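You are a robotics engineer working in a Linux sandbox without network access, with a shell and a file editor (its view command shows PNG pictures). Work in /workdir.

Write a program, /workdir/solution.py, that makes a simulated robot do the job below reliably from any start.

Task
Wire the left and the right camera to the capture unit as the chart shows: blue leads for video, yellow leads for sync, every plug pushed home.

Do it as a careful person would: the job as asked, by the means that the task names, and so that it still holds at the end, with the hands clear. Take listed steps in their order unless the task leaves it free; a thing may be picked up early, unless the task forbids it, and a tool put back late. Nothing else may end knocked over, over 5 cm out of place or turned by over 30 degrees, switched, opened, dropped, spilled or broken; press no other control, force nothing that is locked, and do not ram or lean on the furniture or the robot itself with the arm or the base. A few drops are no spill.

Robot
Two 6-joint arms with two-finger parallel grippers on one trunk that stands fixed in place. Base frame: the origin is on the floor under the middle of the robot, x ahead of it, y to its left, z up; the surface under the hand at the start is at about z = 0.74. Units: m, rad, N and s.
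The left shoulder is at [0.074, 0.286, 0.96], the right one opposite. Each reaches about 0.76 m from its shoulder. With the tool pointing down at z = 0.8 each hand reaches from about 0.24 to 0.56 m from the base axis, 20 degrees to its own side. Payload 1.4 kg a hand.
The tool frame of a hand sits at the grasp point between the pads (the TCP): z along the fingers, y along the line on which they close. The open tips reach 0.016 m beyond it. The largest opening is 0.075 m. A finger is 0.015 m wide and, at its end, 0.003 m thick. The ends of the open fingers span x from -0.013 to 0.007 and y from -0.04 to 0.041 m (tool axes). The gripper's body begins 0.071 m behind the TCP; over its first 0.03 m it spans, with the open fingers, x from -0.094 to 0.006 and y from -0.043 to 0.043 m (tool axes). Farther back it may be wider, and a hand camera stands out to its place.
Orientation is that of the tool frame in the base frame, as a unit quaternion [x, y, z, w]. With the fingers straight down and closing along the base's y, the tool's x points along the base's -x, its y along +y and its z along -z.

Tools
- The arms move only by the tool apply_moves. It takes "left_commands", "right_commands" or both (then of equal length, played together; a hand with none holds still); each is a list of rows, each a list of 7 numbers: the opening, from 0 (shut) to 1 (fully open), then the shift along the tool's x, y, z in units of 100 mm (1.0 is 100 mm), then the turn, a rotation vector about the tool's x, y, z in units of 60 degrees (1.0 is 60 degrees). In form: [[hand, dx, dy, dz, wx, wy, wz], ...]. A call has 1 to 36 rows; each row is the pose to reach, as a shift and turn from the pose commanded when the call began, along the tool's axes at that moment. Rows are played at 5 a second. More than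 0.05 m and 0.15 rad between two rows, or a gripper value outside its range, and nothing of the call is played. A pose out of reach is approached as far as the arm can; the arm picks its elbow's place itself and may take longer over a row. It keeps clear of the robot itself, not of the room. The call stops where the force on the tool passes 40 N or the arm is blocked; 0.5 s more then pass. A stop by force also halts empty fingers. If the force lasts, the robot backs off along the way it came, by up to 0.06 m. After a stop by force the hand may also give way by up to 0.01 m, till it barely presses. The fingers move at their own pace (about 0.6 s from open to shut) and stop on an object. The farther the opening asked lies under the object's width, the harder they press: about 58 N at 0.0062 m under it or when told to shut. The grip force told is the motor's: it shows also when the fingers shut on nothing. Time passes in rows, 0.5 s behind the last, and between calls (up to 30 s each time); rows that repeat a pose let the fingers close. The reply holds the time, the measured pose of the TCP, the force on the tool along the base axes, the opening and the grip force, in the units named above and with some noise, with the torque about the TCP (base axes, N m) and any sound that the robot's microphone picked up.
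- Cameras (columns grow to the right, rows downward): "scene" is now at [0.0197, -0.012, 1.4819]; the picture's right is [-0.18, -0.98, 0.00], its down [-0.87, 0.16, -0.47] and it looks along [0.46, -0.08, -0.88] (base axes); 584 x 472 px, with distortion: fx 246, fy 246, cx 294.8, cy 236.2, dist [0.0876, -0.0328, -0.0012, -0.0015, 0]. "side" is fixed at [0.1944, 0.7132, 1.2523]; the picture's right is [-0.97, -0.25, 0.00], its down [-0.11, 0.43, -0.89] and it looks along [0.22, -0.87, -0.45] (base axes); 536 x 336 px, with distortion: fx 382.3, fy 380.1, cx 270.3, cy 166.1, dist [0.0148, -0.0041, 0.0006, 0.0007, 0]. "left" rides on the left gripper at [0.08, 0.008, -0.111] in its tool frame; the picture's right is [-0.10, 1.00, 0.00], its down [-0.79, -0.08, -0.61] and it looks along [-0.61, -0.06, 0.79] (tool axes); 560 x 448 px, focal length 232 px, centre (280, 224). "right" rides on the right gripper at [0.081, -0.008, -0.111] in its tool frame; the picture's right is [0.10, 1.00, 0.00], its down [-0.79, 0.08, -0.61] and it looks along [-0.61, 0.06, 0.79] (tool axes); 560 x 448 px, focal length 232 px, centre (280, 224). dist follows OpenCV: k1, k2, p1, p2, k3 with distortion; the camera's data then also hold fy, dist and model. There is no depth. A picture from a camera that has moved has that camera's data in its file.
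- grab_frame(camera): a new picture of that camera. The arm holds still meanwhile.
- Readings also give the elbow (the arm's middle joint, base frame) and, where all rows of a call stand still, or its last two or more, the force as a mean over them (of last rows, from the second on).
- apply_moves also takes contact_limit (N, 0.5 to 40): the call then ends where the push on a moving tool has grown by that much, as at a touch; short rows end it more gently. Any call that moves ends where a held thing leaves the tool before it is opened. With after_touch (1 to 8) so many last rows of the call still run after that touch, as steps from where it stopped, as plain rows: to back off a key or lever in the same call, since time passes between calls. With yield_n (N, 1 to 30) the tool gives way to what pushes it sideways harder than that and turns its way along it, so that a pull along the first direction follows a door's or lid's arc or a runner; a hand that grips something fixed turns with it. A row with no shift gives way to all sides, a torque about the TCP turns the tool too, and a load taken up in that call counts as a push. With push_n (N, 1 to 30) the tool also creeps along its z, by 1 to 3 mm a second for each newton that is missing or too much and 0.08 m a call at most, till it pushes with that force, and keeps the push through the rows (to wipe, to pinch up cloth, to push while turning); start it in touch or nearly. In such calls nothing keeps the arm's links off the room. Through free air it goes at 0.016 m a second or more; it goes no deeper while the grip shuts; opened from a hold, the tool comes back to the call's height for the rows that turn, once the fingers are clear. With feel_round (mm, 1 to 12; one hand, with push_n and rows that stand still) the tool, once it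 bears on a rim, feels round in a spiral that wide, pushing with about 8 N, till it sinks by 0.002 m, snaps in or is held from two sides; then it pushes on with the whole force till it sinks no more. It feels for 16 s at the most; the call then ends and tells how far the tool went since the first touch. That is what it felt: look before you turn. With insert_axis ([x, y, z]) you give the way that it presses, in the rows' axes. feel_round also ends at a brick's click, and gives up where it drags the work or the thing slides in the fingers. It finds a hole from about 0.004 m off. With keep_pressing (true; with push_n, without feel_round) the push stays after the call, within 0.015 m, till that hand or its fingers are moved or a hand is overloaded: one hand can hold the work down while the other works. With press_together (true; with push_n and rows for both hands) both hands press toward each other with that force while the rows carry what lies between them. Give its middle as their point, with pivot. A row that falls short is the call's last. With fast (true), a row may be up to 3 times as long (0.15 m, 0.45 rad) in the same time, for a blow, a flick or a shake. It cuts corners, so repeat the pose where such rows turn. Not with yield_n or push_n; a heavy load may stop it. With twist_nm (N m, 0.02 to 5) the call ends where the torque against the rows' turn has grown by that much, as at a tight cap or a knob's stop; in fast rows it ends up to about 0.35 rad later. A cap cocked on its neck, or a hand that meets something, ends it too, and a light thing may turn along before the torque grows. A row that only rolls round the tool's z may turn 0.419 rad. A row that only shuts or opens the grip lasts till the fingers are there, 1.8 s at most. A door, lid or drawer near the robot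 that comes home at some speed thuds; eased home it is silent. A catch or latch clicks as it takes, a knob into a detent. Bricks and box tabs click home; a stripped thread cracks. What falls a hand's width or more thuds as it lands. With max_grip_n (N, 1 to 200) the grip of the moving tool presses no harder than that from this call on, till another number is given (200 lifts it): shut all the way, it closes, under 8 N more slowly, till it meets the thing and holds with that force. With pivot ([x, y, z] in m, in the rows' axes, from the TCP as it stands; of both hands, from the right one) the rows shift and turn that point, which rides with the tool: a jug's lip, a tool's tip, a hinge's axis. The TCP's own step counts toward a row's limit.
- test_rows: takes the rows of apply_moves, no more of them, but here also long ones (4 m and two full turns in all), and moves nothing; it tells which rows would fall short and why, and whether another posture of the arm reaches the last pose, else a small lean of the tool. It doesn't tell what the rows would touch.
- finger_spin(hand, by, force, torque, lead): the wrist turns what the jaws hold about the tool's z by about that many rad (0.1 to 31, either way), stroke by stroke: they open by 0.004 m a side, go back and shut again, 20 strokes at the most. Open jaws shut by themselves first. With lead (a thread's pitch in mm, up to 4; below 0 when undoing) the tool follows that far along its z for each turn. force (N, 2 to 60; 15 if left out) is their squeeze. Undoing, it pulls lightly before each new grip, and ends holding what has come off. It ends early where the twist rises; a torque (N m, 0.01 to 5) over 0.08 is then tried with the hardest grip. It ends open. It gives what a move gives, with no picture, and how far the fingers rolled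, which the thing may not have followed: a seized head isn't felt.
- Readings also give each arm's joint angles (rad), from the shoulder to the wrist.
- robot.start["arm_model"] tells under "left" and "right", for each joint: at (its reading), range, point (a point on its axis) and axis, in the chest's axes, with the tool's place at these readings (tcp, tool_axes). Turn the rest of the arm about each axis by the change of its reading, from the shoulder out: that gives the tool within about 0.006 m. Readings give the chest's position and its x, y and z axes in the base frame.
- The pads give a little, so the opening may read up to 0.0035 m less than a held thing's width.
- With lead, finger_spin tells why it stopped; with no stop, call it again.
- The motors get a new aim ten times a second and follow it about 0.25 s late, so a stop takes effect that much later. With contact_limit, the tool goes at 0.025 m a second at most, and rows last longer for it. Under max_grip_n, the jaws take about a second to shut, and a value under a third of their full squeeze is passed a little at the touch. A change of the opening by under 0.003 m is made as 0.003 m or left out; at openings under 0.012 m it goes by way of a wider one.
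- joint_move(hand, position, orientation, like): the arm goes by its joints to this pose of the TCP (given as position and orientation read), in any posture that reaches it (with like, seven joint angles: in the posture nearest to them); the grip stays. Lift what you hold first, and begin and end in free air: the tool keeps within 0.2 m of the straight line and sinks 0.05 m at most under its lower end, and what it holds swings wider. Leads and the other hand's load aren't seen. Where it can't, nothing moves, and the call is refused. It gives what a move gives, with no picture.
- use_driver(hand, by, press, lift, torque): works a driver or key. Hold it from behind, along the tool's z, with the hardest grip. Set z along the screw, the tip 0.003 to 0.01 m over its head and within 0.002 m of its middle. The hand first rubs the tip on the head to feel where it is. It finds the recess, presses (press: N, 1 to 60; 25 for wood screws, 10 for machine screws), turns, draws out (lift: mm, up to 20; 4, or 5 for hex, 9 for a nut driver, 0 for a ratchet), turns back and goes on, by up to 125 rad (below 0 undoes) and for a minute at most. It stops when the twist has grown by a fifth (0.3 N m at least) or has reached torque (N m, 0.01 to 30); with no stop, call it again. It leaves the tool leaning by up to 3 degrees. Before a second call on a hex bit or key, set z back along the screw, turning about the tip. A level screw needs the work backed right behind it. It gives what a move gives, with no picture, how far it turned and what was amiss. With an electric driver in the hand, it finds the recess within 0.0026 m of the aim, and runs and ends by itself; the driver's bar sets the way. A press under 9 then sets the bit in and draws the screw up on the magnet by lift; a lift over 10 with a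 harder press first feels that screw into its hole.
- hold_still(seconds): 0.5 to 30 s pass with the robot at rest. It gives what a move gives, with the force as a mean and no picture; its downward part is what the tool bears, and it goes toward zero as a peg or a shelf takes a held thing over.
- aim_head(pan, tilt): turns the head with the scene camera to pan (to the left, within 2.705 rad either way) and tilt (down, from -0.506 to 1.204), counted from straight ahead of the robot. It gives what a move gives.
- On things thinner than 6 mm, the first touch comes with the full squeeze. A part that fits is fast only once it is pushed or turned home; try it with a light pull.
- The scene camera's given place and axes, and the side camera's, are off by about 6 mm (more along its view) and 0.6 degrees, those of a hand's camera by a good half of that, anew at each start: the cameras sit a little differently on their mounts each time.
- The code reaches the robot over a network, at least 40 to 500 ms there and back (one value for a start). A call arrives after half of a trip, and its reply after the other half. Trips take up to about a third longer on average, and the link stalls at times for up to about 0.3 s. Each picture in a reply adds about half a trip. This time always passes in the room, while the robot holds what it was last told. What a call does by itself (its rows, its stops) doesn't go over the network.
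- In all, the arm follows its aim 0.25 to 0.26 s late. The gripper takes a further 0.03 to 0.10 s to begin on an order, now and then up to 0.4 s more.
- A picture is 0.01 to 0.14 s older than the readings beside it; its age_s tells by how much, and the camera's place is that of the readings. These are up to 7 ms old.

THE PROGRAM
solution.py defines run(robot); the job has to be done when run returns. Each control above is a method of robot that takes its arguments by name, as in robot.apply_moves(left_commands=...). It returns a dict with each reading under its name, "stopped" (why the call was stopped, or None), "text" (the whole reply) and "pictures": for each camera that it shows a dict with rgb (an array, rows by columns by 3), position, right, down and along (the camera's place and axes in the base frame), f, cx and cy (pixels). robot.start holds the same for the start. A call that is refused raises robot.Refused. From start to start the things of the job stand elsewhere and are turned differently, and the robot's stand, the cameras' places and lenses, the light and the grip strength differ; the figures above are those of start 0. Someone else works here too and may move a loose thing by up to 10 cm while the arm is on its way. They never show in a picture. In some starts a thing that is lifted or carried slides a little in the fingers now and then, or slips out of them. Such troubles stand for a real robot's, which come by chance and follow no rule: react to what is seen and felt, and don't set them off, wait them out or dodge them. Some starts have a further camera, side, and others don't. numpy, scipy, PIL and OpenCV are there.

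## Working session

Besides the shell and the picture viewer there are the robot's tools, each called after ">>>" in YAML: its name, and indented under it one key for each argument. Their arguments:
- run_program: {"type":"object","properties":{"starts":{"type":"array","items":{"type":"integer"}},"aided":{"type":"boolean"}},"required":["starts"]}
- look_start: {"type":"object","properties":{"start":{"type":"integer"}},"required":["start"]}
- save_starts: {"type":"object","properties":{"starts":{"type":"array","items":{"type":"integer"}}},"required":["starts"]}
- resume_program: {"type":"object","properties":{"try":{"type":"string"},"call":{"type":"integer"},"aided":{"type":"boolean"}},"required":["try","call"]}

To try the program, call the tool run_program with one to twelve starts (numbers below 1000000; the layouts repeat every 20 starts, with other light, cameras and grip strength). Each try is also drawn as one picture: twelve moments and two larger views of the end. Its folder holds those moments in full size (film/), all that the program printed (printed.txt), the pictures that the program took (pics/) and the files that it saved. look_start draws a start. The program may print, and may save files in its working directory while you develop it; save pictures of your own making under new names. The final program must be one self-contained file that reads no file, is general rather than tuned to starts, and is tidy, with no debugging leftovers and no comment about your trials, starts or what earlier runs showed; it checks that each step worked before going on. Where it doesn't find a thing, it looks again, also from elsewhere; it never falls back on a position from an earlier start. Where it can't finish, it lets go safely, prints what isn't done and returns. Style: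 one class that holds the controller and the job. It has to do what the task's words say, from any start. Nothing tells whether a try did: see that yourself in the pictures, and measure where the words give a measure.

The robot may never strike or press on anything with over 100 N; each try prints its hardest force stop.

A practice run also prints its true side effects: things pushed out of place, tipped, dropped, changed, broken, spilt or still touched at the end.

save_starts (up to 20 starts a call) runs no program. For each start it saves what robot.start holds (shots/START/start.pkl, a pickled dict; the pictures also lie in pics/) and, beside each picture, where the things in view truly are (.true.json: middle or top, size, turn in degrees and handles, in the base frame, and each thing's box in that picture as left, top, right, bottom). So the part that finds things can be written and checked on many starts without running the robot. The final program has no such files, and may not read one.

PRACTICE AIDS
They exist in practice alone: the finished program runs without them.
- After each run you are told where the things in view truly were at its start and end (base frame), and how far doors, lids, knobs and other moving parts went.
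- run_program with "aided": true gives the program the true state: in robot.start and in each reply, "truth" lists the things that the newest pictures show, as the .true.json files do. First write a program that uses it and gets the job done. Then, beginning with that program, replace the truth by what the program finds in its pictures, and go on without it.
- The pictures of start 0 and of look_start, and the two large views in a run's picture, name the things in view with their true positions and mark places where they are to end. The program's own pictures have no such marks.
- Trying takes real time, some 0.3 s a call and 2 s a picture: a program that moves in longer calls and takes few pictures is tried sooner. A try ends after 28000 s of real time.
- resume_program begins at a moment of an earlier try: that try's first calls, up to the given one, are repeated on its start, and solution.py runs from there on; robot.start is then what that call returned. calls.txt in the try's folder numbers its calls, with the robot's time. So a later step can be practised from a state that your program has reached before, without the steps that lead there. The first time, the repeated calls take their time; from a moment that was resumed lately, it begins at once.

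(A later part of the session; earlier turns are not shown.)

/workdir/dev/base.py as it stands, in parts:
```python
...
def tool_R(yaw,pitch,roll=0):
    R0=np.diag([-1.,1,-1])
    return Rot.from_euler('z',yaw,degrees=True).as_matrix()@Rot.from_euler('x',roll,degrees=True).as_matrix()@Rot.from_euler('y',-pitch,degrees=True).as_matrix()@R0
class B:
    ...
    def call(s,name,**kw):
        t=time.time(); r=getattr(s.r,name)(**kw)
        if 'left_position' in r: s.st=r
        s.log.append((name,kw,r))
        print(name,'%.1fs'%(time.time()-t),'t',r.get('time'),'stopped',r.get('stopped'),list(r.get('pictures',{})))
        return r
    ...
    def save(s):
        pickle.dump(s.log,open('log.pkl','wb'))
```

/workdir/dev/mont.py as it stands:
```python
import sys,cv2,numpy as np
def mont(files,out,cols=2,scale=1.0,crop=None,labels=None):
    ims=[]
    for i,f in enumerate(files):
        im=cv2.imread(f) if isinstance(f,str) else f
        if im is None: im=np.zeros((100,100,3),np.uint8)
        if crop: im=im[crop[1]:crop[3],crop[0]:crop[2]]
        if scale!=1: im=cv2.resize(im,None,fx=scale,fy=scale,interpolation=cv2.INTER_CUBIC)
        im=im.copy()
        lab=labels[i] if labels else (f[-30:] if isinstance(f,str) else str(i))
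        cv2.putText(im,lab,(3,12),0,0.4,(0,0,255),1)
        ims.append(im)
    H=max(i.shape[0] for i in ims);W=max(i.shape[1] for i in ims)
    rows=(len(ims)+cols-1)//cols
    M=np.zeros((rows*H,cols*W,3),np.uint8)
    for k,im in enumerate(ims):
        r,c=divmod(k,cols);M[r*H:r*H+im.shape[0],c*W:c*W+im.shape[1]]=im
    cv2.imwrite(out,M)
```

>>> run_program:
  starts: [0]
  aided: true

```text
start 0: the program ran to its end; ended at 21 s after 16 calls; force stops 0; side effects: none; picture: runs/002_start0/film.png
truly, at the start (base frame, m): video lead middle [0.243, -0.04, 0.743]; video plug middle [0.263, 0.208, 0.747], turned -5.0 degrees; video plug middle [0.222, -0.288, 0.747], turned 175.0 degrees; sync lead middle [0.395, -0.036, 0.743]; sync plug middle [0.367, 0.223, 0.747], turned 4.0 degrees; sync plug middle [0.423, -0.295, 0.747], turned -175.0 degrees; video lead middle [0.325, -0.03, 0.743]; video plug middle [0.333, 0.219, 0.747], turned -2.0 degrees; video plug middle [0.316, -0.278, 0.747], turned 178.0 degrees; sync lead middle [0.401, -0.11, 0.746]; sync plug middle [0.411, 0.151, 0.747], turned 177.0 degrees; sync plug middle [0.401, -0.371, 0.747], turned 1.0 degrees
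truly, at the end (base frame, m): video lead middle [0.243, -0.04, 0.743]; video plug middle [0.263, 0.208, 0.747], turned -5.0 degrees; video plug middle [0.222, -0.288, 0.747], turned 175.0 degrees; sync lead middle [0.395, -0.036, 0.743]; sync plug middle [0.367, 0.223, 0.747], turned 4.0 degrees; sync plug middle [0.423, -0.295, 0.747], turned -175.0 degrees; video lead middle [0.325, -0.03, 0.743]; video plug middle [0.333, 0.219, 0.747], turned -2.0 degrees; video plug middle [0.316, -0.278, 0.747], turned 178.0 degrees; sync lead middle [0.401, -0.11, 0.746]; sync plug middle [0.411, 0.151, 0.747], turned 177.0 degrees; sync plug middle [0.401, -0.371, 0.747], turned 1.0 degrees

apply_moves 1.1s t 20.1 stopped None []
   err [-3.1 10.6  3.6] [ 1.0005 -0.8649 -1.1543] F [-2.4, 2.2, 0.0] q [0.417, 0.429, 0.0, 2.171, 0.757, 2.07, 2.03]
grab_frame 2.1s t None stopped None ['left']
test_rows 0.4s t None stopped None []
{'stopped': None, 'text': 'left hand would fall short: row 1, 2 (row 1: joint 6 at its end (1 is at the shoulder); short by 0.101 m and 0.017 rad; no clear posture reaches the last pose from here)', 'left hand would fall short': 'row 1, 2 (row 1: joint 6 at its end (1 is at the shoulder); short by 0.101 m and 0.017 rad; no clear posture reaches the last pose from here)', 'truth': [{'name': 'video lead', 'centre': [0.243, -0.04, 0.743], 'corners': [[0.224, -0.264, 0.747], [0.261, 0.184, 0.747], [0.261, 0.184, 0.747], [0.224, -0.264, 0.747]], 'top_z': 0.747}, {'name': 'video plug', 'centre': [0.263, 0.208, 0.747], 'size': [0.016, 0.014, 0.051], 'yaw': -5.0, 'tilt': 90, 'foot_top_z': [0.74, 0.754]}, {'name': 'video plug', 'centre': [0.222, -0.288, 0.747], 'size': [0.016, 0.014, 0.051], 'yaw': 175.0, 'tilt': 90, 'foot_top_z': [0.74, 0.754]}, {'name': 'sync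 lead', 'centre': [0.395, -0.036, 0.743], 'corners': [[0.421, -0.271, 0.747], [0.421, -0.271, 0.747], [0.369, 0.199, 0.747], [0.369, 0.199, 0.747]], 'top_z': 0.747}, {'name': 'sync plug', 'centre': [0.367, 0.223, 0.747], 'size': [0.014, 0.014, 0.052], 'yaw': 4.0, 'tilt': 90, 'foot_top_z': [0.74, 0.754]}, {'name': 'sync plug', 'centre': [0.423, -0.295, 0.747], 'size': [0.014, 0.014, 0.052], 'yaw': -175.0, 'tilt': 90, 'foot_top_z': [0.74, 0.754]}, {'name': 'video lead', 'centre': [0.325, -0.03, 0.743], 'corners': [[0.317, -0.255, 0.747], [0.332, 0.195, 0.747], [0.332, 0.195, 0.747], [0.317, -0.255, 0.747]], 'top_z': 0.747}, {'name': 'video plug', 'centre': [0.333, 0.219, 0.747], 'size': [0.016, 0.014, 0.051], 'yaw': -2.0, 'tilt': 90, 'foot_top_z': [0.74, 0.754]}, {'name': 'video plug', 'centre': [0.316, -0.278, 0.747], 'size': [0.016, 0.014, 0.051], 'yaw': 178.0, 'tilt': 90, 'foot_top_z': [0.74, 0.754]}, {'name': 'sync lead', 'centre': [0.401, -0.11, 0.746], 'corners': [[0.401, -0.347, 0.747], [0.401, -0.347, 0.747], [0.41, 0.127, 0.747], [0.41, 0.127, 0.747]], 'top_z': 0.749}, {'name': 'sync plug', 'centre': [0.411, 0.151, 0.747], 'size': [0.014, 0.014, 0.052], 'yaw': 177.0, 'tilt': 90, 'foot_top_z': [0.739, 0.755]}, {'name': 'sync plug', 'centre': [0.401, -0.371, 0.747], 'size': [0.014, 0.014, 0.052], 'yaw': 1.0, 'tilt': 91, 'foot_top_z': [0.739, 0.756]}], 'pictures': {}}
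```

```bash
cd /workdir; ls -R runs/002_start0 | head -60; cut -c1-260 runs/002_start0/printed.txt | head -80; cat runs/002_start0/calls.txt | cut -c1-200
```

```text
runs/002_start0:
calls.txt
film
film.png
log.pkl
pics
printed.txt
solution.py

runs/002_start0/film:
00_0s.png
01_0s.png
02_6s.png
03_6s.png
04_6s.png
05_13s.png
06_13s.png
07_20s.png
08_20s.png
09_20s.png
10_21s.png
11_21s.png

runs/002_start0/pics:
000_left.json
000_left.png
000_right.json
000_right.png
000_scene.json
000_scene.png
000_side.json
000_side.png
003_right.json
003_right.png
006_right.json
006_right.png
008_left.json
008_left.png
010_right.json
010_right.png
014_right.json
014_right.png
018_left.json
018_left.png
apply_moves 2.0s t 2.0 stopped None []
   err [-3.3  2.1  1.3] [0.6186 1.3994 1.2334] F [3.1, -1.3, 0.7] q [0.222, -0.281, 0.0, 2.211, 0.728, 1.695, 0.208]
time: 2.0
left_position: [0.3267, 0.2521, 0.9513]
left_orientation: [-0.009, 0.969, 0.008, 0.247]
left_contact_force: [3.1, -1.3, 0.7]
left_torque: [0.06, 0.1, 0.08]
left_grip_width: 0.0749
left_grasp_force: 0.2
left_joint angles: [0.222, -0.281, 0.0, 2.211, 0.728, 1.695, 0.208]
left_elbow: [0.008, 0.3119, 1.2141]
right_position: [0.3214, -0.2335, 0.9933]
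right_orientation: [-0.003, 1.0, 0.005, 0.009]
right_contact_force: [-0.2, 0.0, 0.0]
right_torque: [-0.02, 0.01, -0.02]
right_grip_width: 0.0749
right_grasp_force: 0.0
right_joint angles: [0.213, 0.138, 0.0, 1.623, 1.363, 1.567, 0.208]
right_elbow: [0.115, -0.2879, 1.2208]
left joints allow a turn about the tool's z of: [2.443, -1.92]
chest position: [-0.0, 0.0001, 0.96]
chest axes: [[1.0, 0.0, 0.0], [0.0, 1.0, 0.0], [0.0, 0.0, 1.0]]
head pan, tilt: [-0.18, 1.086]
dict_keys(['stopped', 'text', 'time', 'left_position', 'left_orientation', 'left_contact_force', 'left_torque', 'left_grip_width', 'left_grasp_force', 'left_joint angles', 'left_elbow', 'right_position', 'right_orientation', 'right_contact_force', 'right_torqu
apply_moves 1.7s t 4.0 stopped None []
   err [-3.1  0.6  8.7] [0.4784 0.6762 1.315 ] F [0.3, 0.0, 2.0] q [0.663, 0.122, 0.0, 2.009, 0.583, 1.861, 0.578]
grab_frame 1.4s t None stopped None ['right']
taken
dict_keys(['stopped', 'text', 'taken', 'truth', 'pictures'])
apply_moves 1.6s t 6.0 stopped None []
   err [-5.6 -5.4 -7.8] [-1.2238  0.6762 -1.6333] F [-2.8, -0.8, 0.6] q [0.569, 0.508, 0.0, 2.016, 0.194, 1.866, 0.529]
grab_frame 1.6s t None stopped None ['right']
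apply_moves 1.8s t 8.5 stopped None []
   err [-6.5 -2.  -0.7] [ 0.0021  0.6762 -1.7796] F [-3.7, 3.0, 1.5] q [0.45, 0.41, 0.0, 2.142, 0.117, 1.772, 0.372]
grab_frame 1.0s t None stopped None ['left']
apply_moves 1.5s t 10.8 stopped None []
   err [  2.2   0.2 -13. ] [-0.2271  1.2884 -1.3655] F [3.0, 0.8, -1.6] q [0.005, 0.372, 0.0, 2.272, -0.003, 1.588, 0.023]
grab_frame 1.0s t None stopped None ['right']
apply_moves 1.8s t 13.2 stopped None []
   err [12.2  0.4  7.1] [ 1.499  -3.1278  2.9746] F [3.7, 0.4, -0.8] q [0.197, -0.108, 0.0, 2.471, 0.389, 1.969, 0.867]
apply_moves 1.9s t 15.4 stopped None []
   err [-7.3 -3.6  0.7] [-0.4889  0.0097 -0.5896] F [-3.1, -2.9, 0.6] q [0.255, 0.325, 0.0, 2.346, 0.625, 2.082, 1.876]
grab_frame 1.2s t None stopped None ['right']
apply_moves 1.7s t 17.9 stopped None []
   err [ 10.5 -11.   -3.3] [-1.3556 -1.5508 -0.2289] F [3.7, -1.9, -0.9] q [0.452, 0.093, 0.0, 2.297, 0.531, 2.053, 1.189]
apply_moves 1.1s t 20.1 stopped None []
   err [-3.1 10.6  3.6] [ 1.0005 -0.8649 -1.1543] F [-2.4, 2.2, 0.0] q [0.417, 0.429, 0.0, 2.171, 0.757, 2.07, 2.03]
grab_frame 2.1s t None stopped None ['left']
test_rows 0.4s t None stopped None []
{'stopped': None, 'text': 'left hand would fall short: row 1, 2 (row 1: joint 6 at its end (1 is at the shoulder); short by 0.101 m and 0.017 rad; no clear posture reaches the last pose from here)', 'left hand would fall short': 'row 1, 2 (row 1: joint 6 at it
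1 2.0 s apply_moves
2 4.0 s apply_moves
3 4.2 s grab_frame
4 6.0 s apply_moves
5 6.3 s grab_frame
6 8.5 s apply_moves
7 8.7 s grab_frame
8 10.8 s apply_moves
9 11.0 s grab_frame
10 13.2 s apply_moves
11 15.4 s apply_moves
12 15.6 s grab_frame
13 17.9 s apply_moves
14 20.1 s apply_moves
15 20.3 s grab_frame
16 20.6 s test_rows
```

```bash
cd /workdir/dev; python3 -c "
from mont import *
import glob
fs=sorted(glob.glob('../runs/002_start0/pics/*.png'))[4:]
mont([cv2.rotate(cv2.imread(f),cv2.ROTATE_180) for f in fs],'../view/a.png',cols=2,scale=1.5)
"
```

```text
(no output)
```

View /workdir/view/a.png

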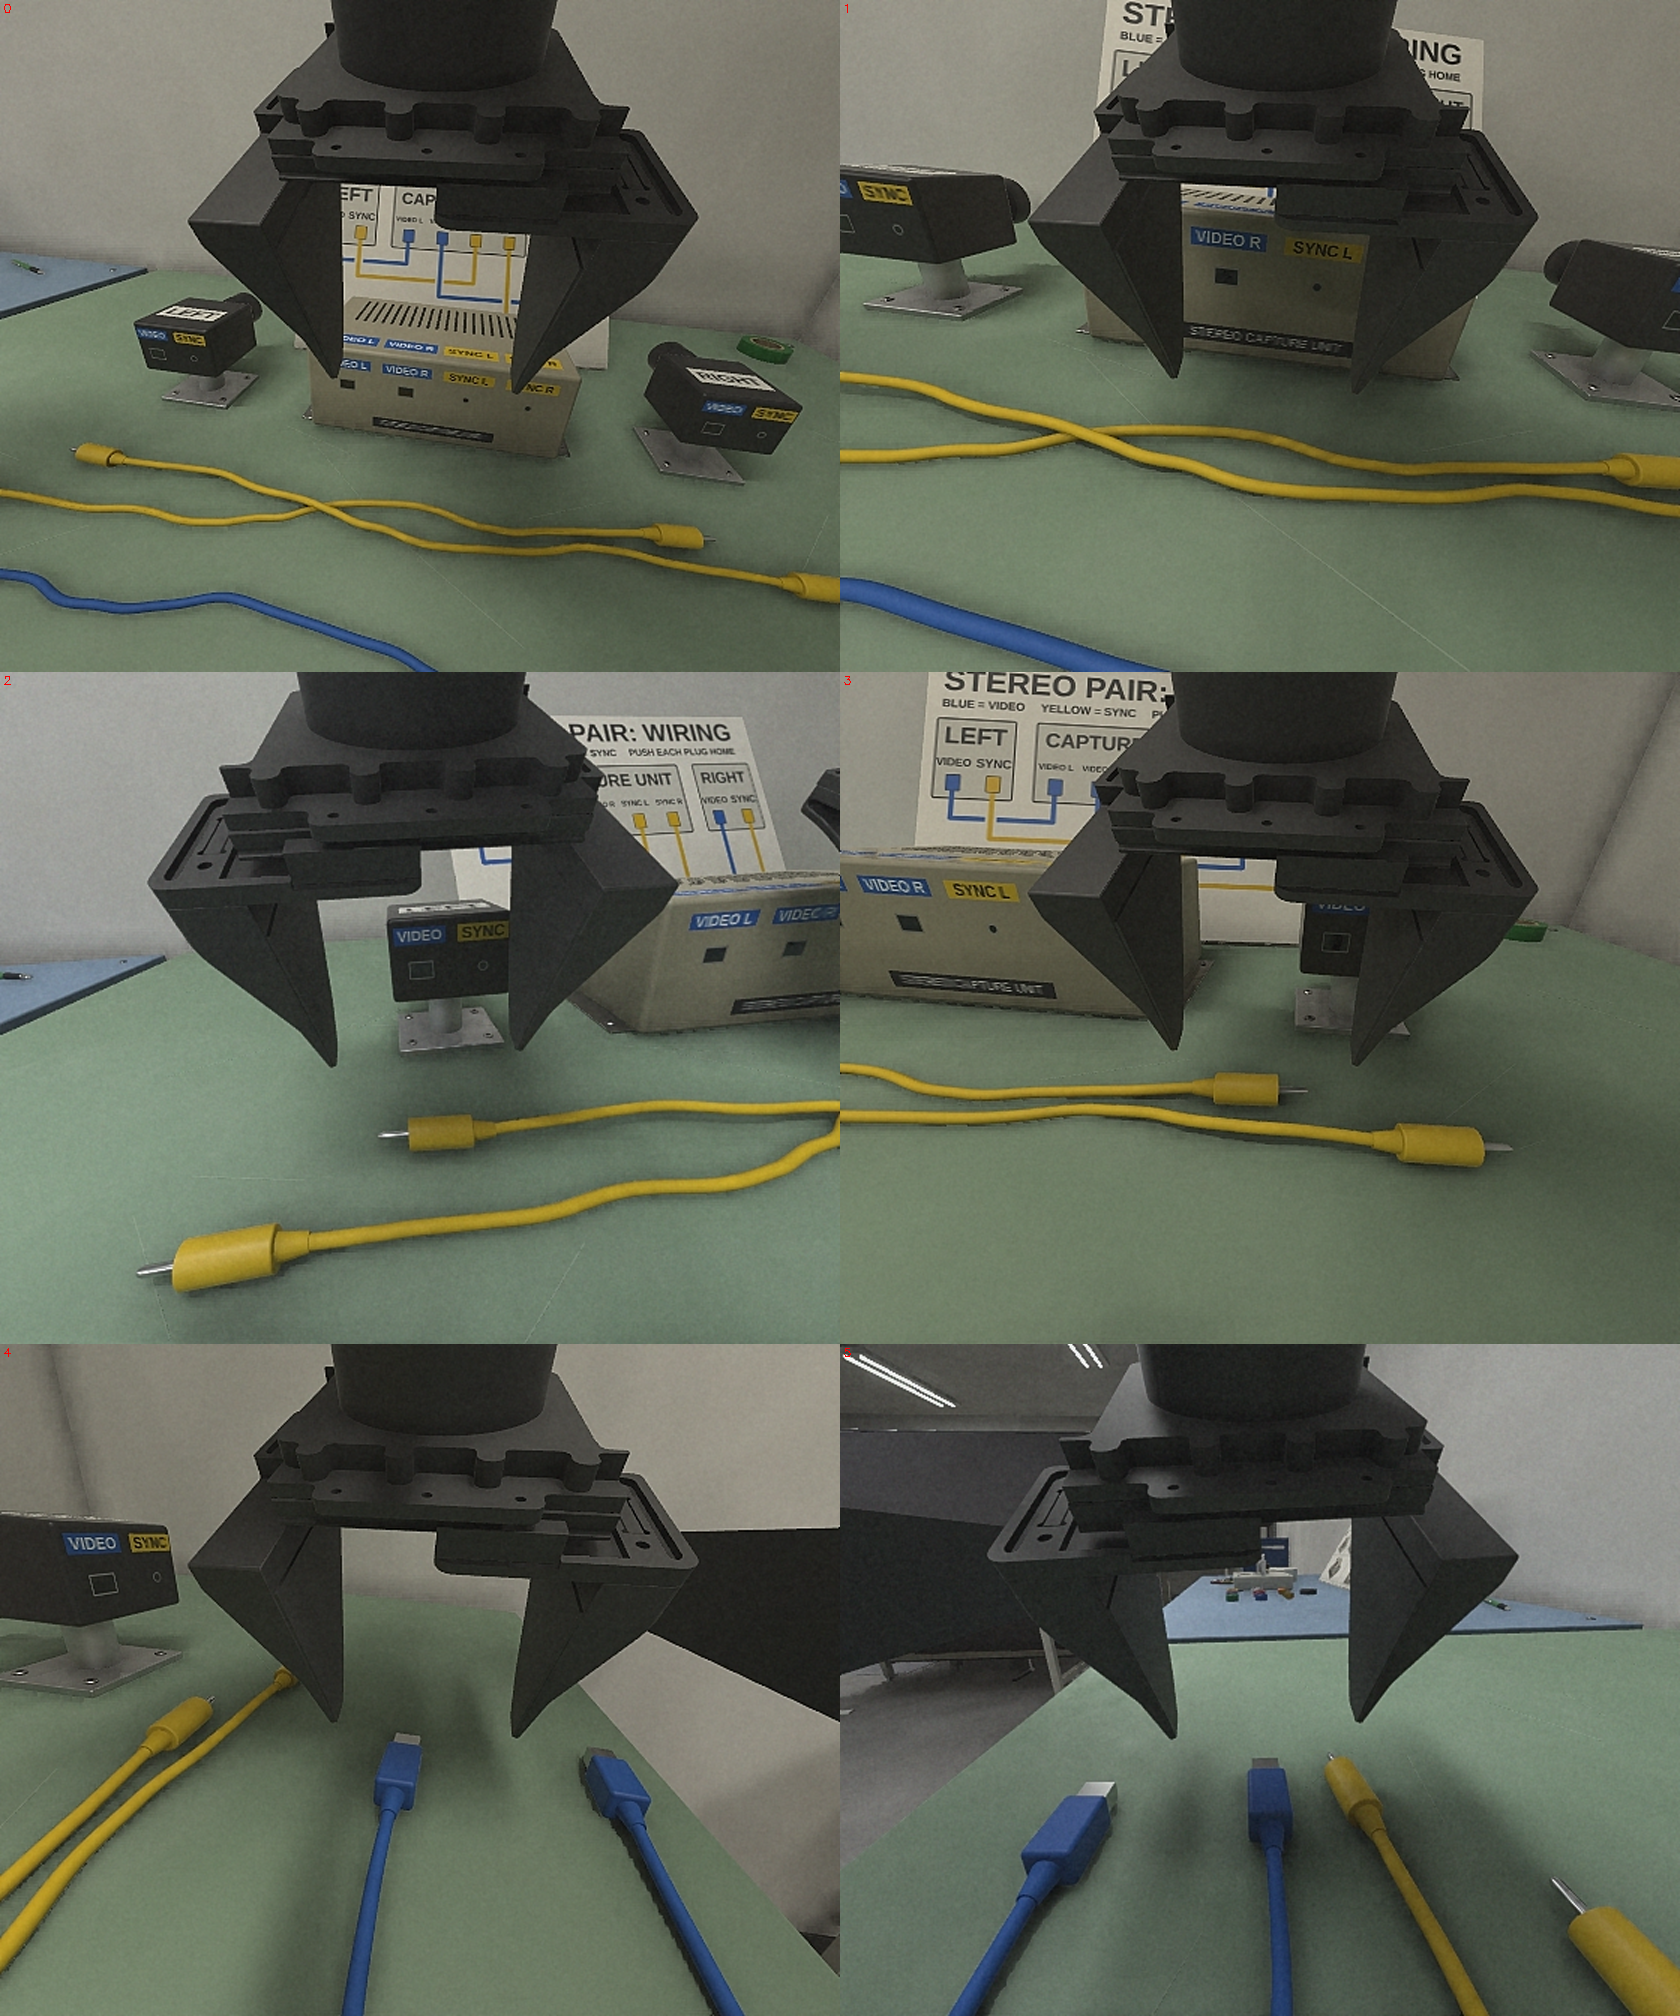

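```bash
cd /workdir/dev; python3 -c "
from mont import *
import glob
fs=sorted(glob.glob('../runs/002_start0/pics/*.png'))[4:]
I=[cv2.rotate(cv2.imread(f),cv2.ROTATE_180) for f in fs]
def z(im,x,y,w=150,h=125,s=5):
    c=im[y:y+h,x:x+w].astype(float); c=(255*(c/255)**0.7).astype(np.uint8)
    return cv2.resize(c,None,fx=s,fy=s,interpolation=cv2.INTER_CUBIC)
mont([z(I[4],0,100),z(I[2],230,140),z(I[1],215,120),z(I[5],110,255)],'../view/a.png',cols=2)
"
```

```text
(no output)
```

View /workdir/view/a.png

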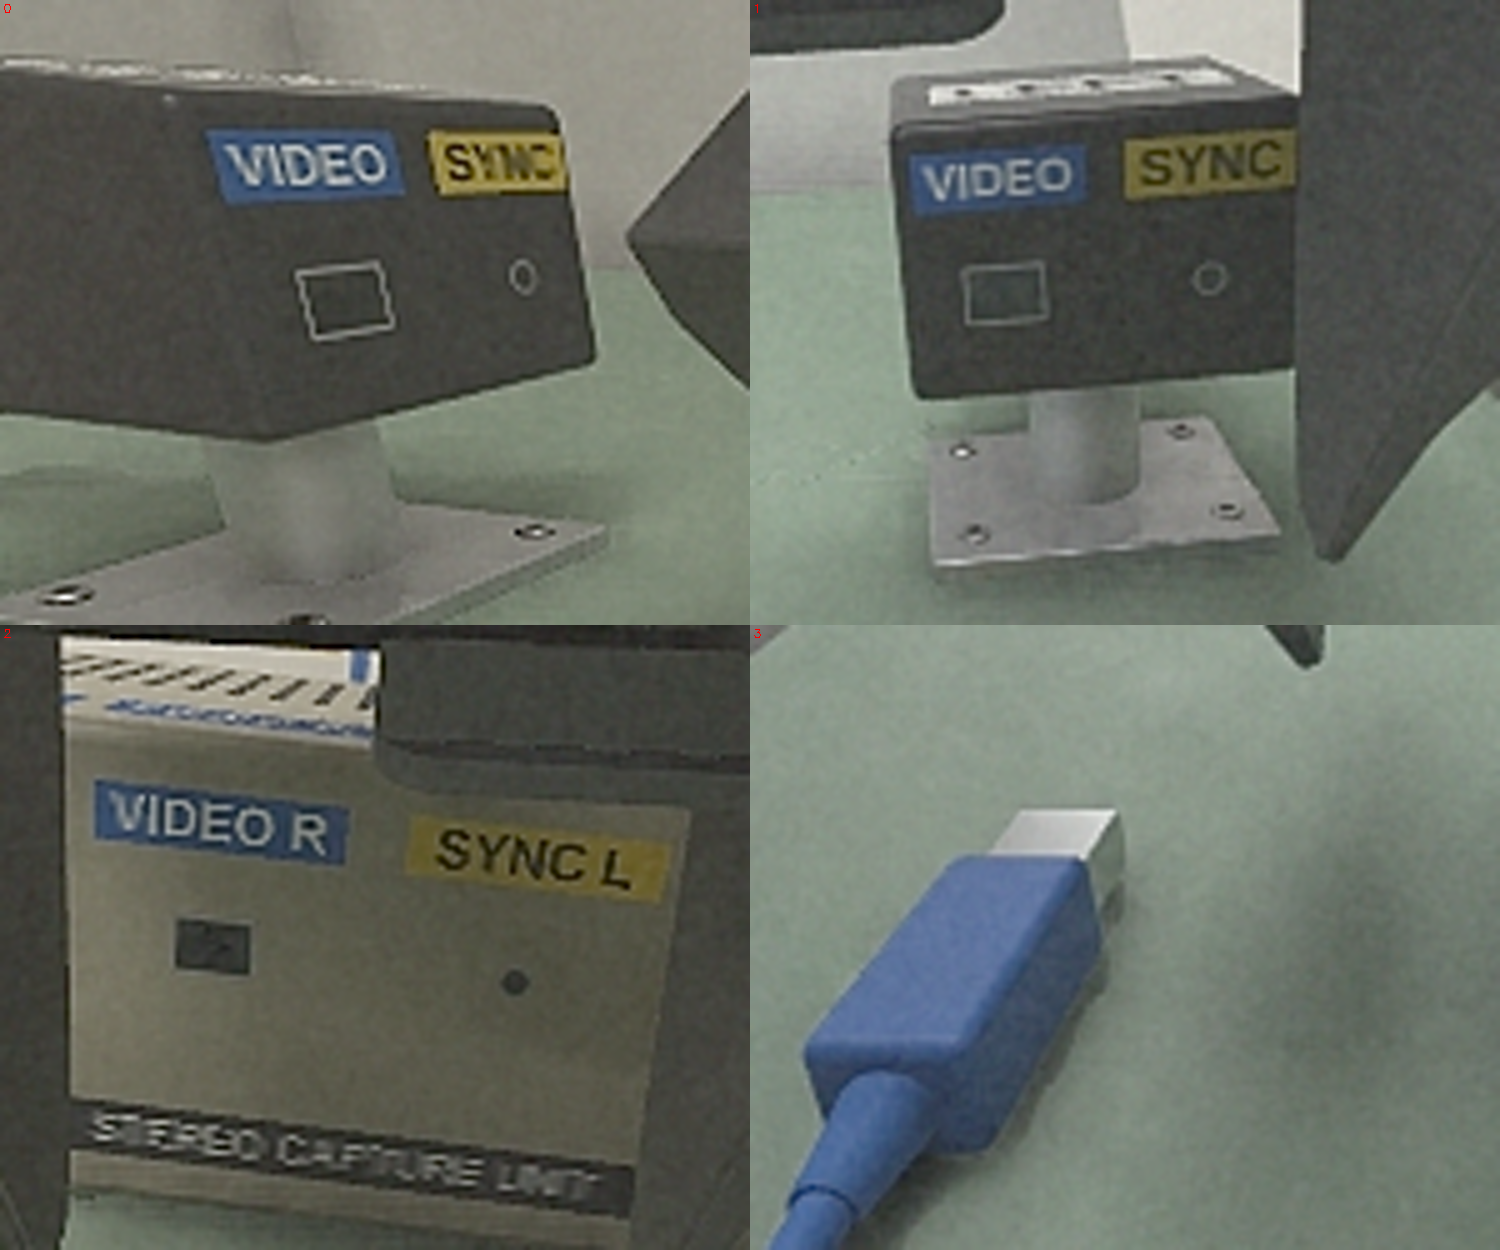

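```bash
cd /workdir; cat >> dev/base.py <<'E'
class Kin:
    def __init__(s,start,h):
        m=start['arm_model'][h]; ix=[0,1,3,4,5,6]
        s.q0=np.array(m['at'])[ix]; s.lim=np.array(m['range'])[ix]
        s.pt=np.array(m['point'])[ix]+[0,0,0.96]; s.ax=np.array(m['axis'])[ix]; s.ax/=np.linalg.norm(s.ax,axis=1)[:,None]
        s.p0=np.array(m['tcp'])+[0,0,0.96]; s.R0=Rot.from_matrix(np.array(m['tool_axes']).T).as_matrix()
    def fk(s,q,jac=False):
        R=np.eye(3);t=np.zeros(3);A=[];P=[]
        for i in range(6):
            A.append(R@s.ax[i]);P.append(R@s.pt[i]+t)
            Ri=cv2.Rodrigues(s.ax[i]*(q[i]-s.q0[i]))[0]
            t=t+R@(s.pt[i]-Ri@s.pt[i]);R=R@Ri
        p=R@s.p0+t
        if jac:
            A=np.array(A);P=np.array(P)
            return p,R@s.R0,np.vstack([np.cross(A,p-P).T,A.T])
        return p,R@s.R0
    def ik(s,p,R,q):
        q=np.array(q,float)
        for _ in range(50):
            p1,R1,J=s.fk(q,True); e=np.r_[p-p1,cv2.Rodrigues(R@R1.T)[0].ravel()]
            if np.abs(e).max()<1e-6: break
            dq=np.linalg.solve(J.T@J+1e-6*np.eye(6),J.T@e); q+=dq/max(1,np.abs(dq).max()/0.3)
        return q
def Q(r,h): return np.array(r[h+'_joint angles'])[[0,1,3,4,5,6]]
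E
cat dev/base.py > solution.py; cat >> solution.py <<'E'
class C(B):
    def jm(s,h,p,R):
        r=s.call('joint_move',hand=h,position=list(map(float,p)),orientation=list(map(float,Rot.from_matrix(R).as_quat())))
        s.cmd[h]=(np.array(p),R); s.log[-1]+=(dict(s.cmd),)
        return r
    def mv(s,pl=None,pr=None,step=0.03,astep=0.13,hold=0):
        T={'left':pl,'right':pr}; T={h:t for h,t in T.items() if t is not None}; D={};n=1
        for h,(p,R) in T.items():
            p0,R0=s.cmd[h]; d=R0.T@(np.array(p)-p0); w=Rot.from_matrix(R0.T@R).as_rotvec(); D[h]=d,w
            n=int(max(n,np.ceil(np.linalg.norm(d)/step),np.ceil(np.linalg.norm(w)/astep)))
        kw={h+'_commands':[[s.g[h],*(d*min(1,k/n)*10),*(w*min(1,k/n)/np.radians(60))] for k in range(1,n+1+hold)] for h,(d,w) in D.items()}
        r=s.call('apply_moves',**kw)
        for h,t in T.items(): s.cmd[h]=(np.array(t[0]),t[1])
        s.log[-1]+=(dict(s.cmd),)
        return r
def run(robot):
    b=C(robot); b.cmd={}
    R=tool_R(0,30)
    L=np.array([0.42,0.15,0.82]);P=np.array([0.42,-0.12,0.82])
    print(b.jm('left',L+[0,0,.08],R)['text']); b.jm('right',P+[0,0,.08],R)
    b.mv((L,R),(P,R))
    for ax in range(3):
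        e=np.eye(3)[ax]*0.001
        for k in [2,4,8,12,14,15,16,12,8,4,0,-4,-8,-9,-10,-6,-2,2,6,0]:
            b.mv((L+e*k,R),(P+e*k,R))
    b.call('hold_still',seconds=3)
    rng=np.random.default_rng(0)
    for i in range(26):
        x=rng.uniform(0.33,0.43); yl=rng.uniform(-0.05,0.25); yr=min(rng.uniform(-0.36,-0.05),yl-0.27)
        pl=np.array([x,yl,rng.uniform(0.79,0.9)]);pr=np.array([rng.uniform(.33,.43),yr,rng.uniform(0.79,0.9)])
        b.mv((pl,tool_R(rng.uniform(-40,25),rng.uniform(15,35))),(pr,tool_R(rng.uniform(-25,40),rng.uniform(15,35))),hold=1)
        b.call('grab_frame',camera='left');b.call('grab_frame',camera='right')
    b.save()
E
```

```text
(no output)
```

>>> run_program:
  starts: [0]

```text
start 0: the program ran to its end; ended at 139 s after 142 calls; force stops 0; side effects: none; picture: runs/003_start0/film.png
truly, at the start (base frame, m): video lead middle [0.243, -0.04, 0.743]; video plug middle [0.263, 0.208, 0.747], turned -5.0 degrees; video plug middle [0.222, -0.288, 0.747], turned 175.0 degrees; sync lead middle [0.395, -0.036, 0.743]; sync plug middle [0.367, 0.223, 0.747], turned 4.0 degrees; sync plug middle [0.423, -0.295, 0.747], turned -175.0 degrees; video lead middle [0.325, -0.03, 0.743]; video plug middle [0.333, 0.219, 0.747], turned -2.0 degrees; video plug middle [0.316, -0.278, 0.747], turned 178.0 degrees; sync lead middle [0.401, -0.11, 0.746]; sync plug middle [0.411, 0.151, 0.747], turned 177.0 degrees; sync plug middle [0.401, -0.371, 0.747], turned 1.0 degrees
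truly, at the end (base frame, m): video lead middle [0.243, -0.04, 0.743]; video plug middle [0.263, 0.208, 0.747], turned -5.0 degrees; video plug middle [0.222, -0.288, 0.747], turned 175.0 degrees; sync lead middle [0.395, -0.036, 0.743]; sync plug middle [0.367, 0.223, 0.747], turned 4.0 degrees; sync plug middle [0.423, -0.295, 0.747], turned -175.0 degrees; video lead middle [0.325, -0.03, 0.743]; video plug middle [0.333, 0.219, 0.747], turned -2.0 degrees; video plug middle [0.316, -0.278, 0.747], turned 178.0 degrees; sync lead middle [0.401, -0.11, 0.746]; sync plug middle [0.411, 0.151, 0.747], turned 177.0 degrees; sync plug middle [0.401, -0.371, 0.747], turned 1.0 degrees; wiring chart middle [0.742, -0.11, 0.873], turned -83.0 degrees
ly_moves 2.4s t 84.2 stopped None []
grab_frame 1.8s t None stopped None ['left']
grab_frame 1.0s t None stopped None ['right']
apply_moves 2.4s t 87.6 stopped None []
grab_frame 1.0s t None stopped None ['left']
grab_frame 1.1s t None stopped None ['right']
apply_moves 1.7s t 90.6 stopped None []
grab_frame 1.5s t None stopped None ['left']
grab_frame 1.0s t None stopped None ['right']
apply_moves 2.1s t 93.8 stopped None []
grab_frame 1.0s t None stopped None ['left']
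grab_frame 1.1s t None stopped None ['right']
apply_moves 2.8s t 97.0 stopped None []
grab_frame 1.6s t None stopped None ['left']
grab_frame 1.0s t None stopped None ['right']
apply_moves 2.2s t 100.0 stopped None []
grab_frame 1.2s t None stopped None ['left']
grab_frame 1.3s t None stopped None ['right']
apply_moves 2.5s t 103.1 stopped None []
grab_frame 1.7s t None stopped None ['left']
grab_frame 1.3s t None stopped None ['right']
apply_moves 2.4s t 106.2 stopped None []
grab_frame 1.0s t None stopped None ['left']
grab_frame 1.0s t None stopped None ['right']
apply_moves 2.0s t 109.5 stopped None []
grab_frame 1.6s t None stopped None ['left']
grab_frame 0.8s t None stopped None ['right']
apply_moves 2.7s t 112.7 stopped None []
grab_frame 1.1s t None stopped None ['left']
grab_frame 1.1s t None stopped None ['right']
apply_moves 2.3s t 115.6 stopped None []
grab_frame 1.7s t None stopped None ['left']
grab_frame 1.0s t None stopped None ['right']
apply_moves 2.4s t 118.9 stopped None []
grab_frame 1.1s t None stopped None ['left']
grab_frame 0.9s t None stopped None ['right']
apply_moves 1.6s t 121.5 stopped None []
grab_frame 1.0s t None stopped None ['left']
grab_frame 1.0s t None stopped None ['right']
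apply_moves 2.7s t 124.8 stopped None []
grab_frame 1.0s t None stopped None ['left']
grab_frame 0.9s t None stopped None ['right']
apply_moves 1.7s t 127.2 stopped None []
grab_frame 1.0s t None stopped None ['left']
grab_frame 0.8s t None stopped None ['right']
apply_moves 1.2s t 129.7 stopped None []
grab_frame 1.3s t None stopped None ['left']
grab_frame 0.7s t None stopped None ['right']
apply_moves 2.0s t 132.6 stopped None []
grab_frame 1.0s t None stopped None ['left']
grab_frame 1.0s t None stopped None ['right']
apply_moves 2.2s t 135.6 stopped None []
grab_frame 1.1s t None stopped None ['left']
grab_frame 0.9s t None stopped None ['right']
apply_moves 2.1s t 138.6 stopped None []
grab_frame 1.5s t None stopped None ['left']
grab_frame 0.8s t None stopped None ['right']
```

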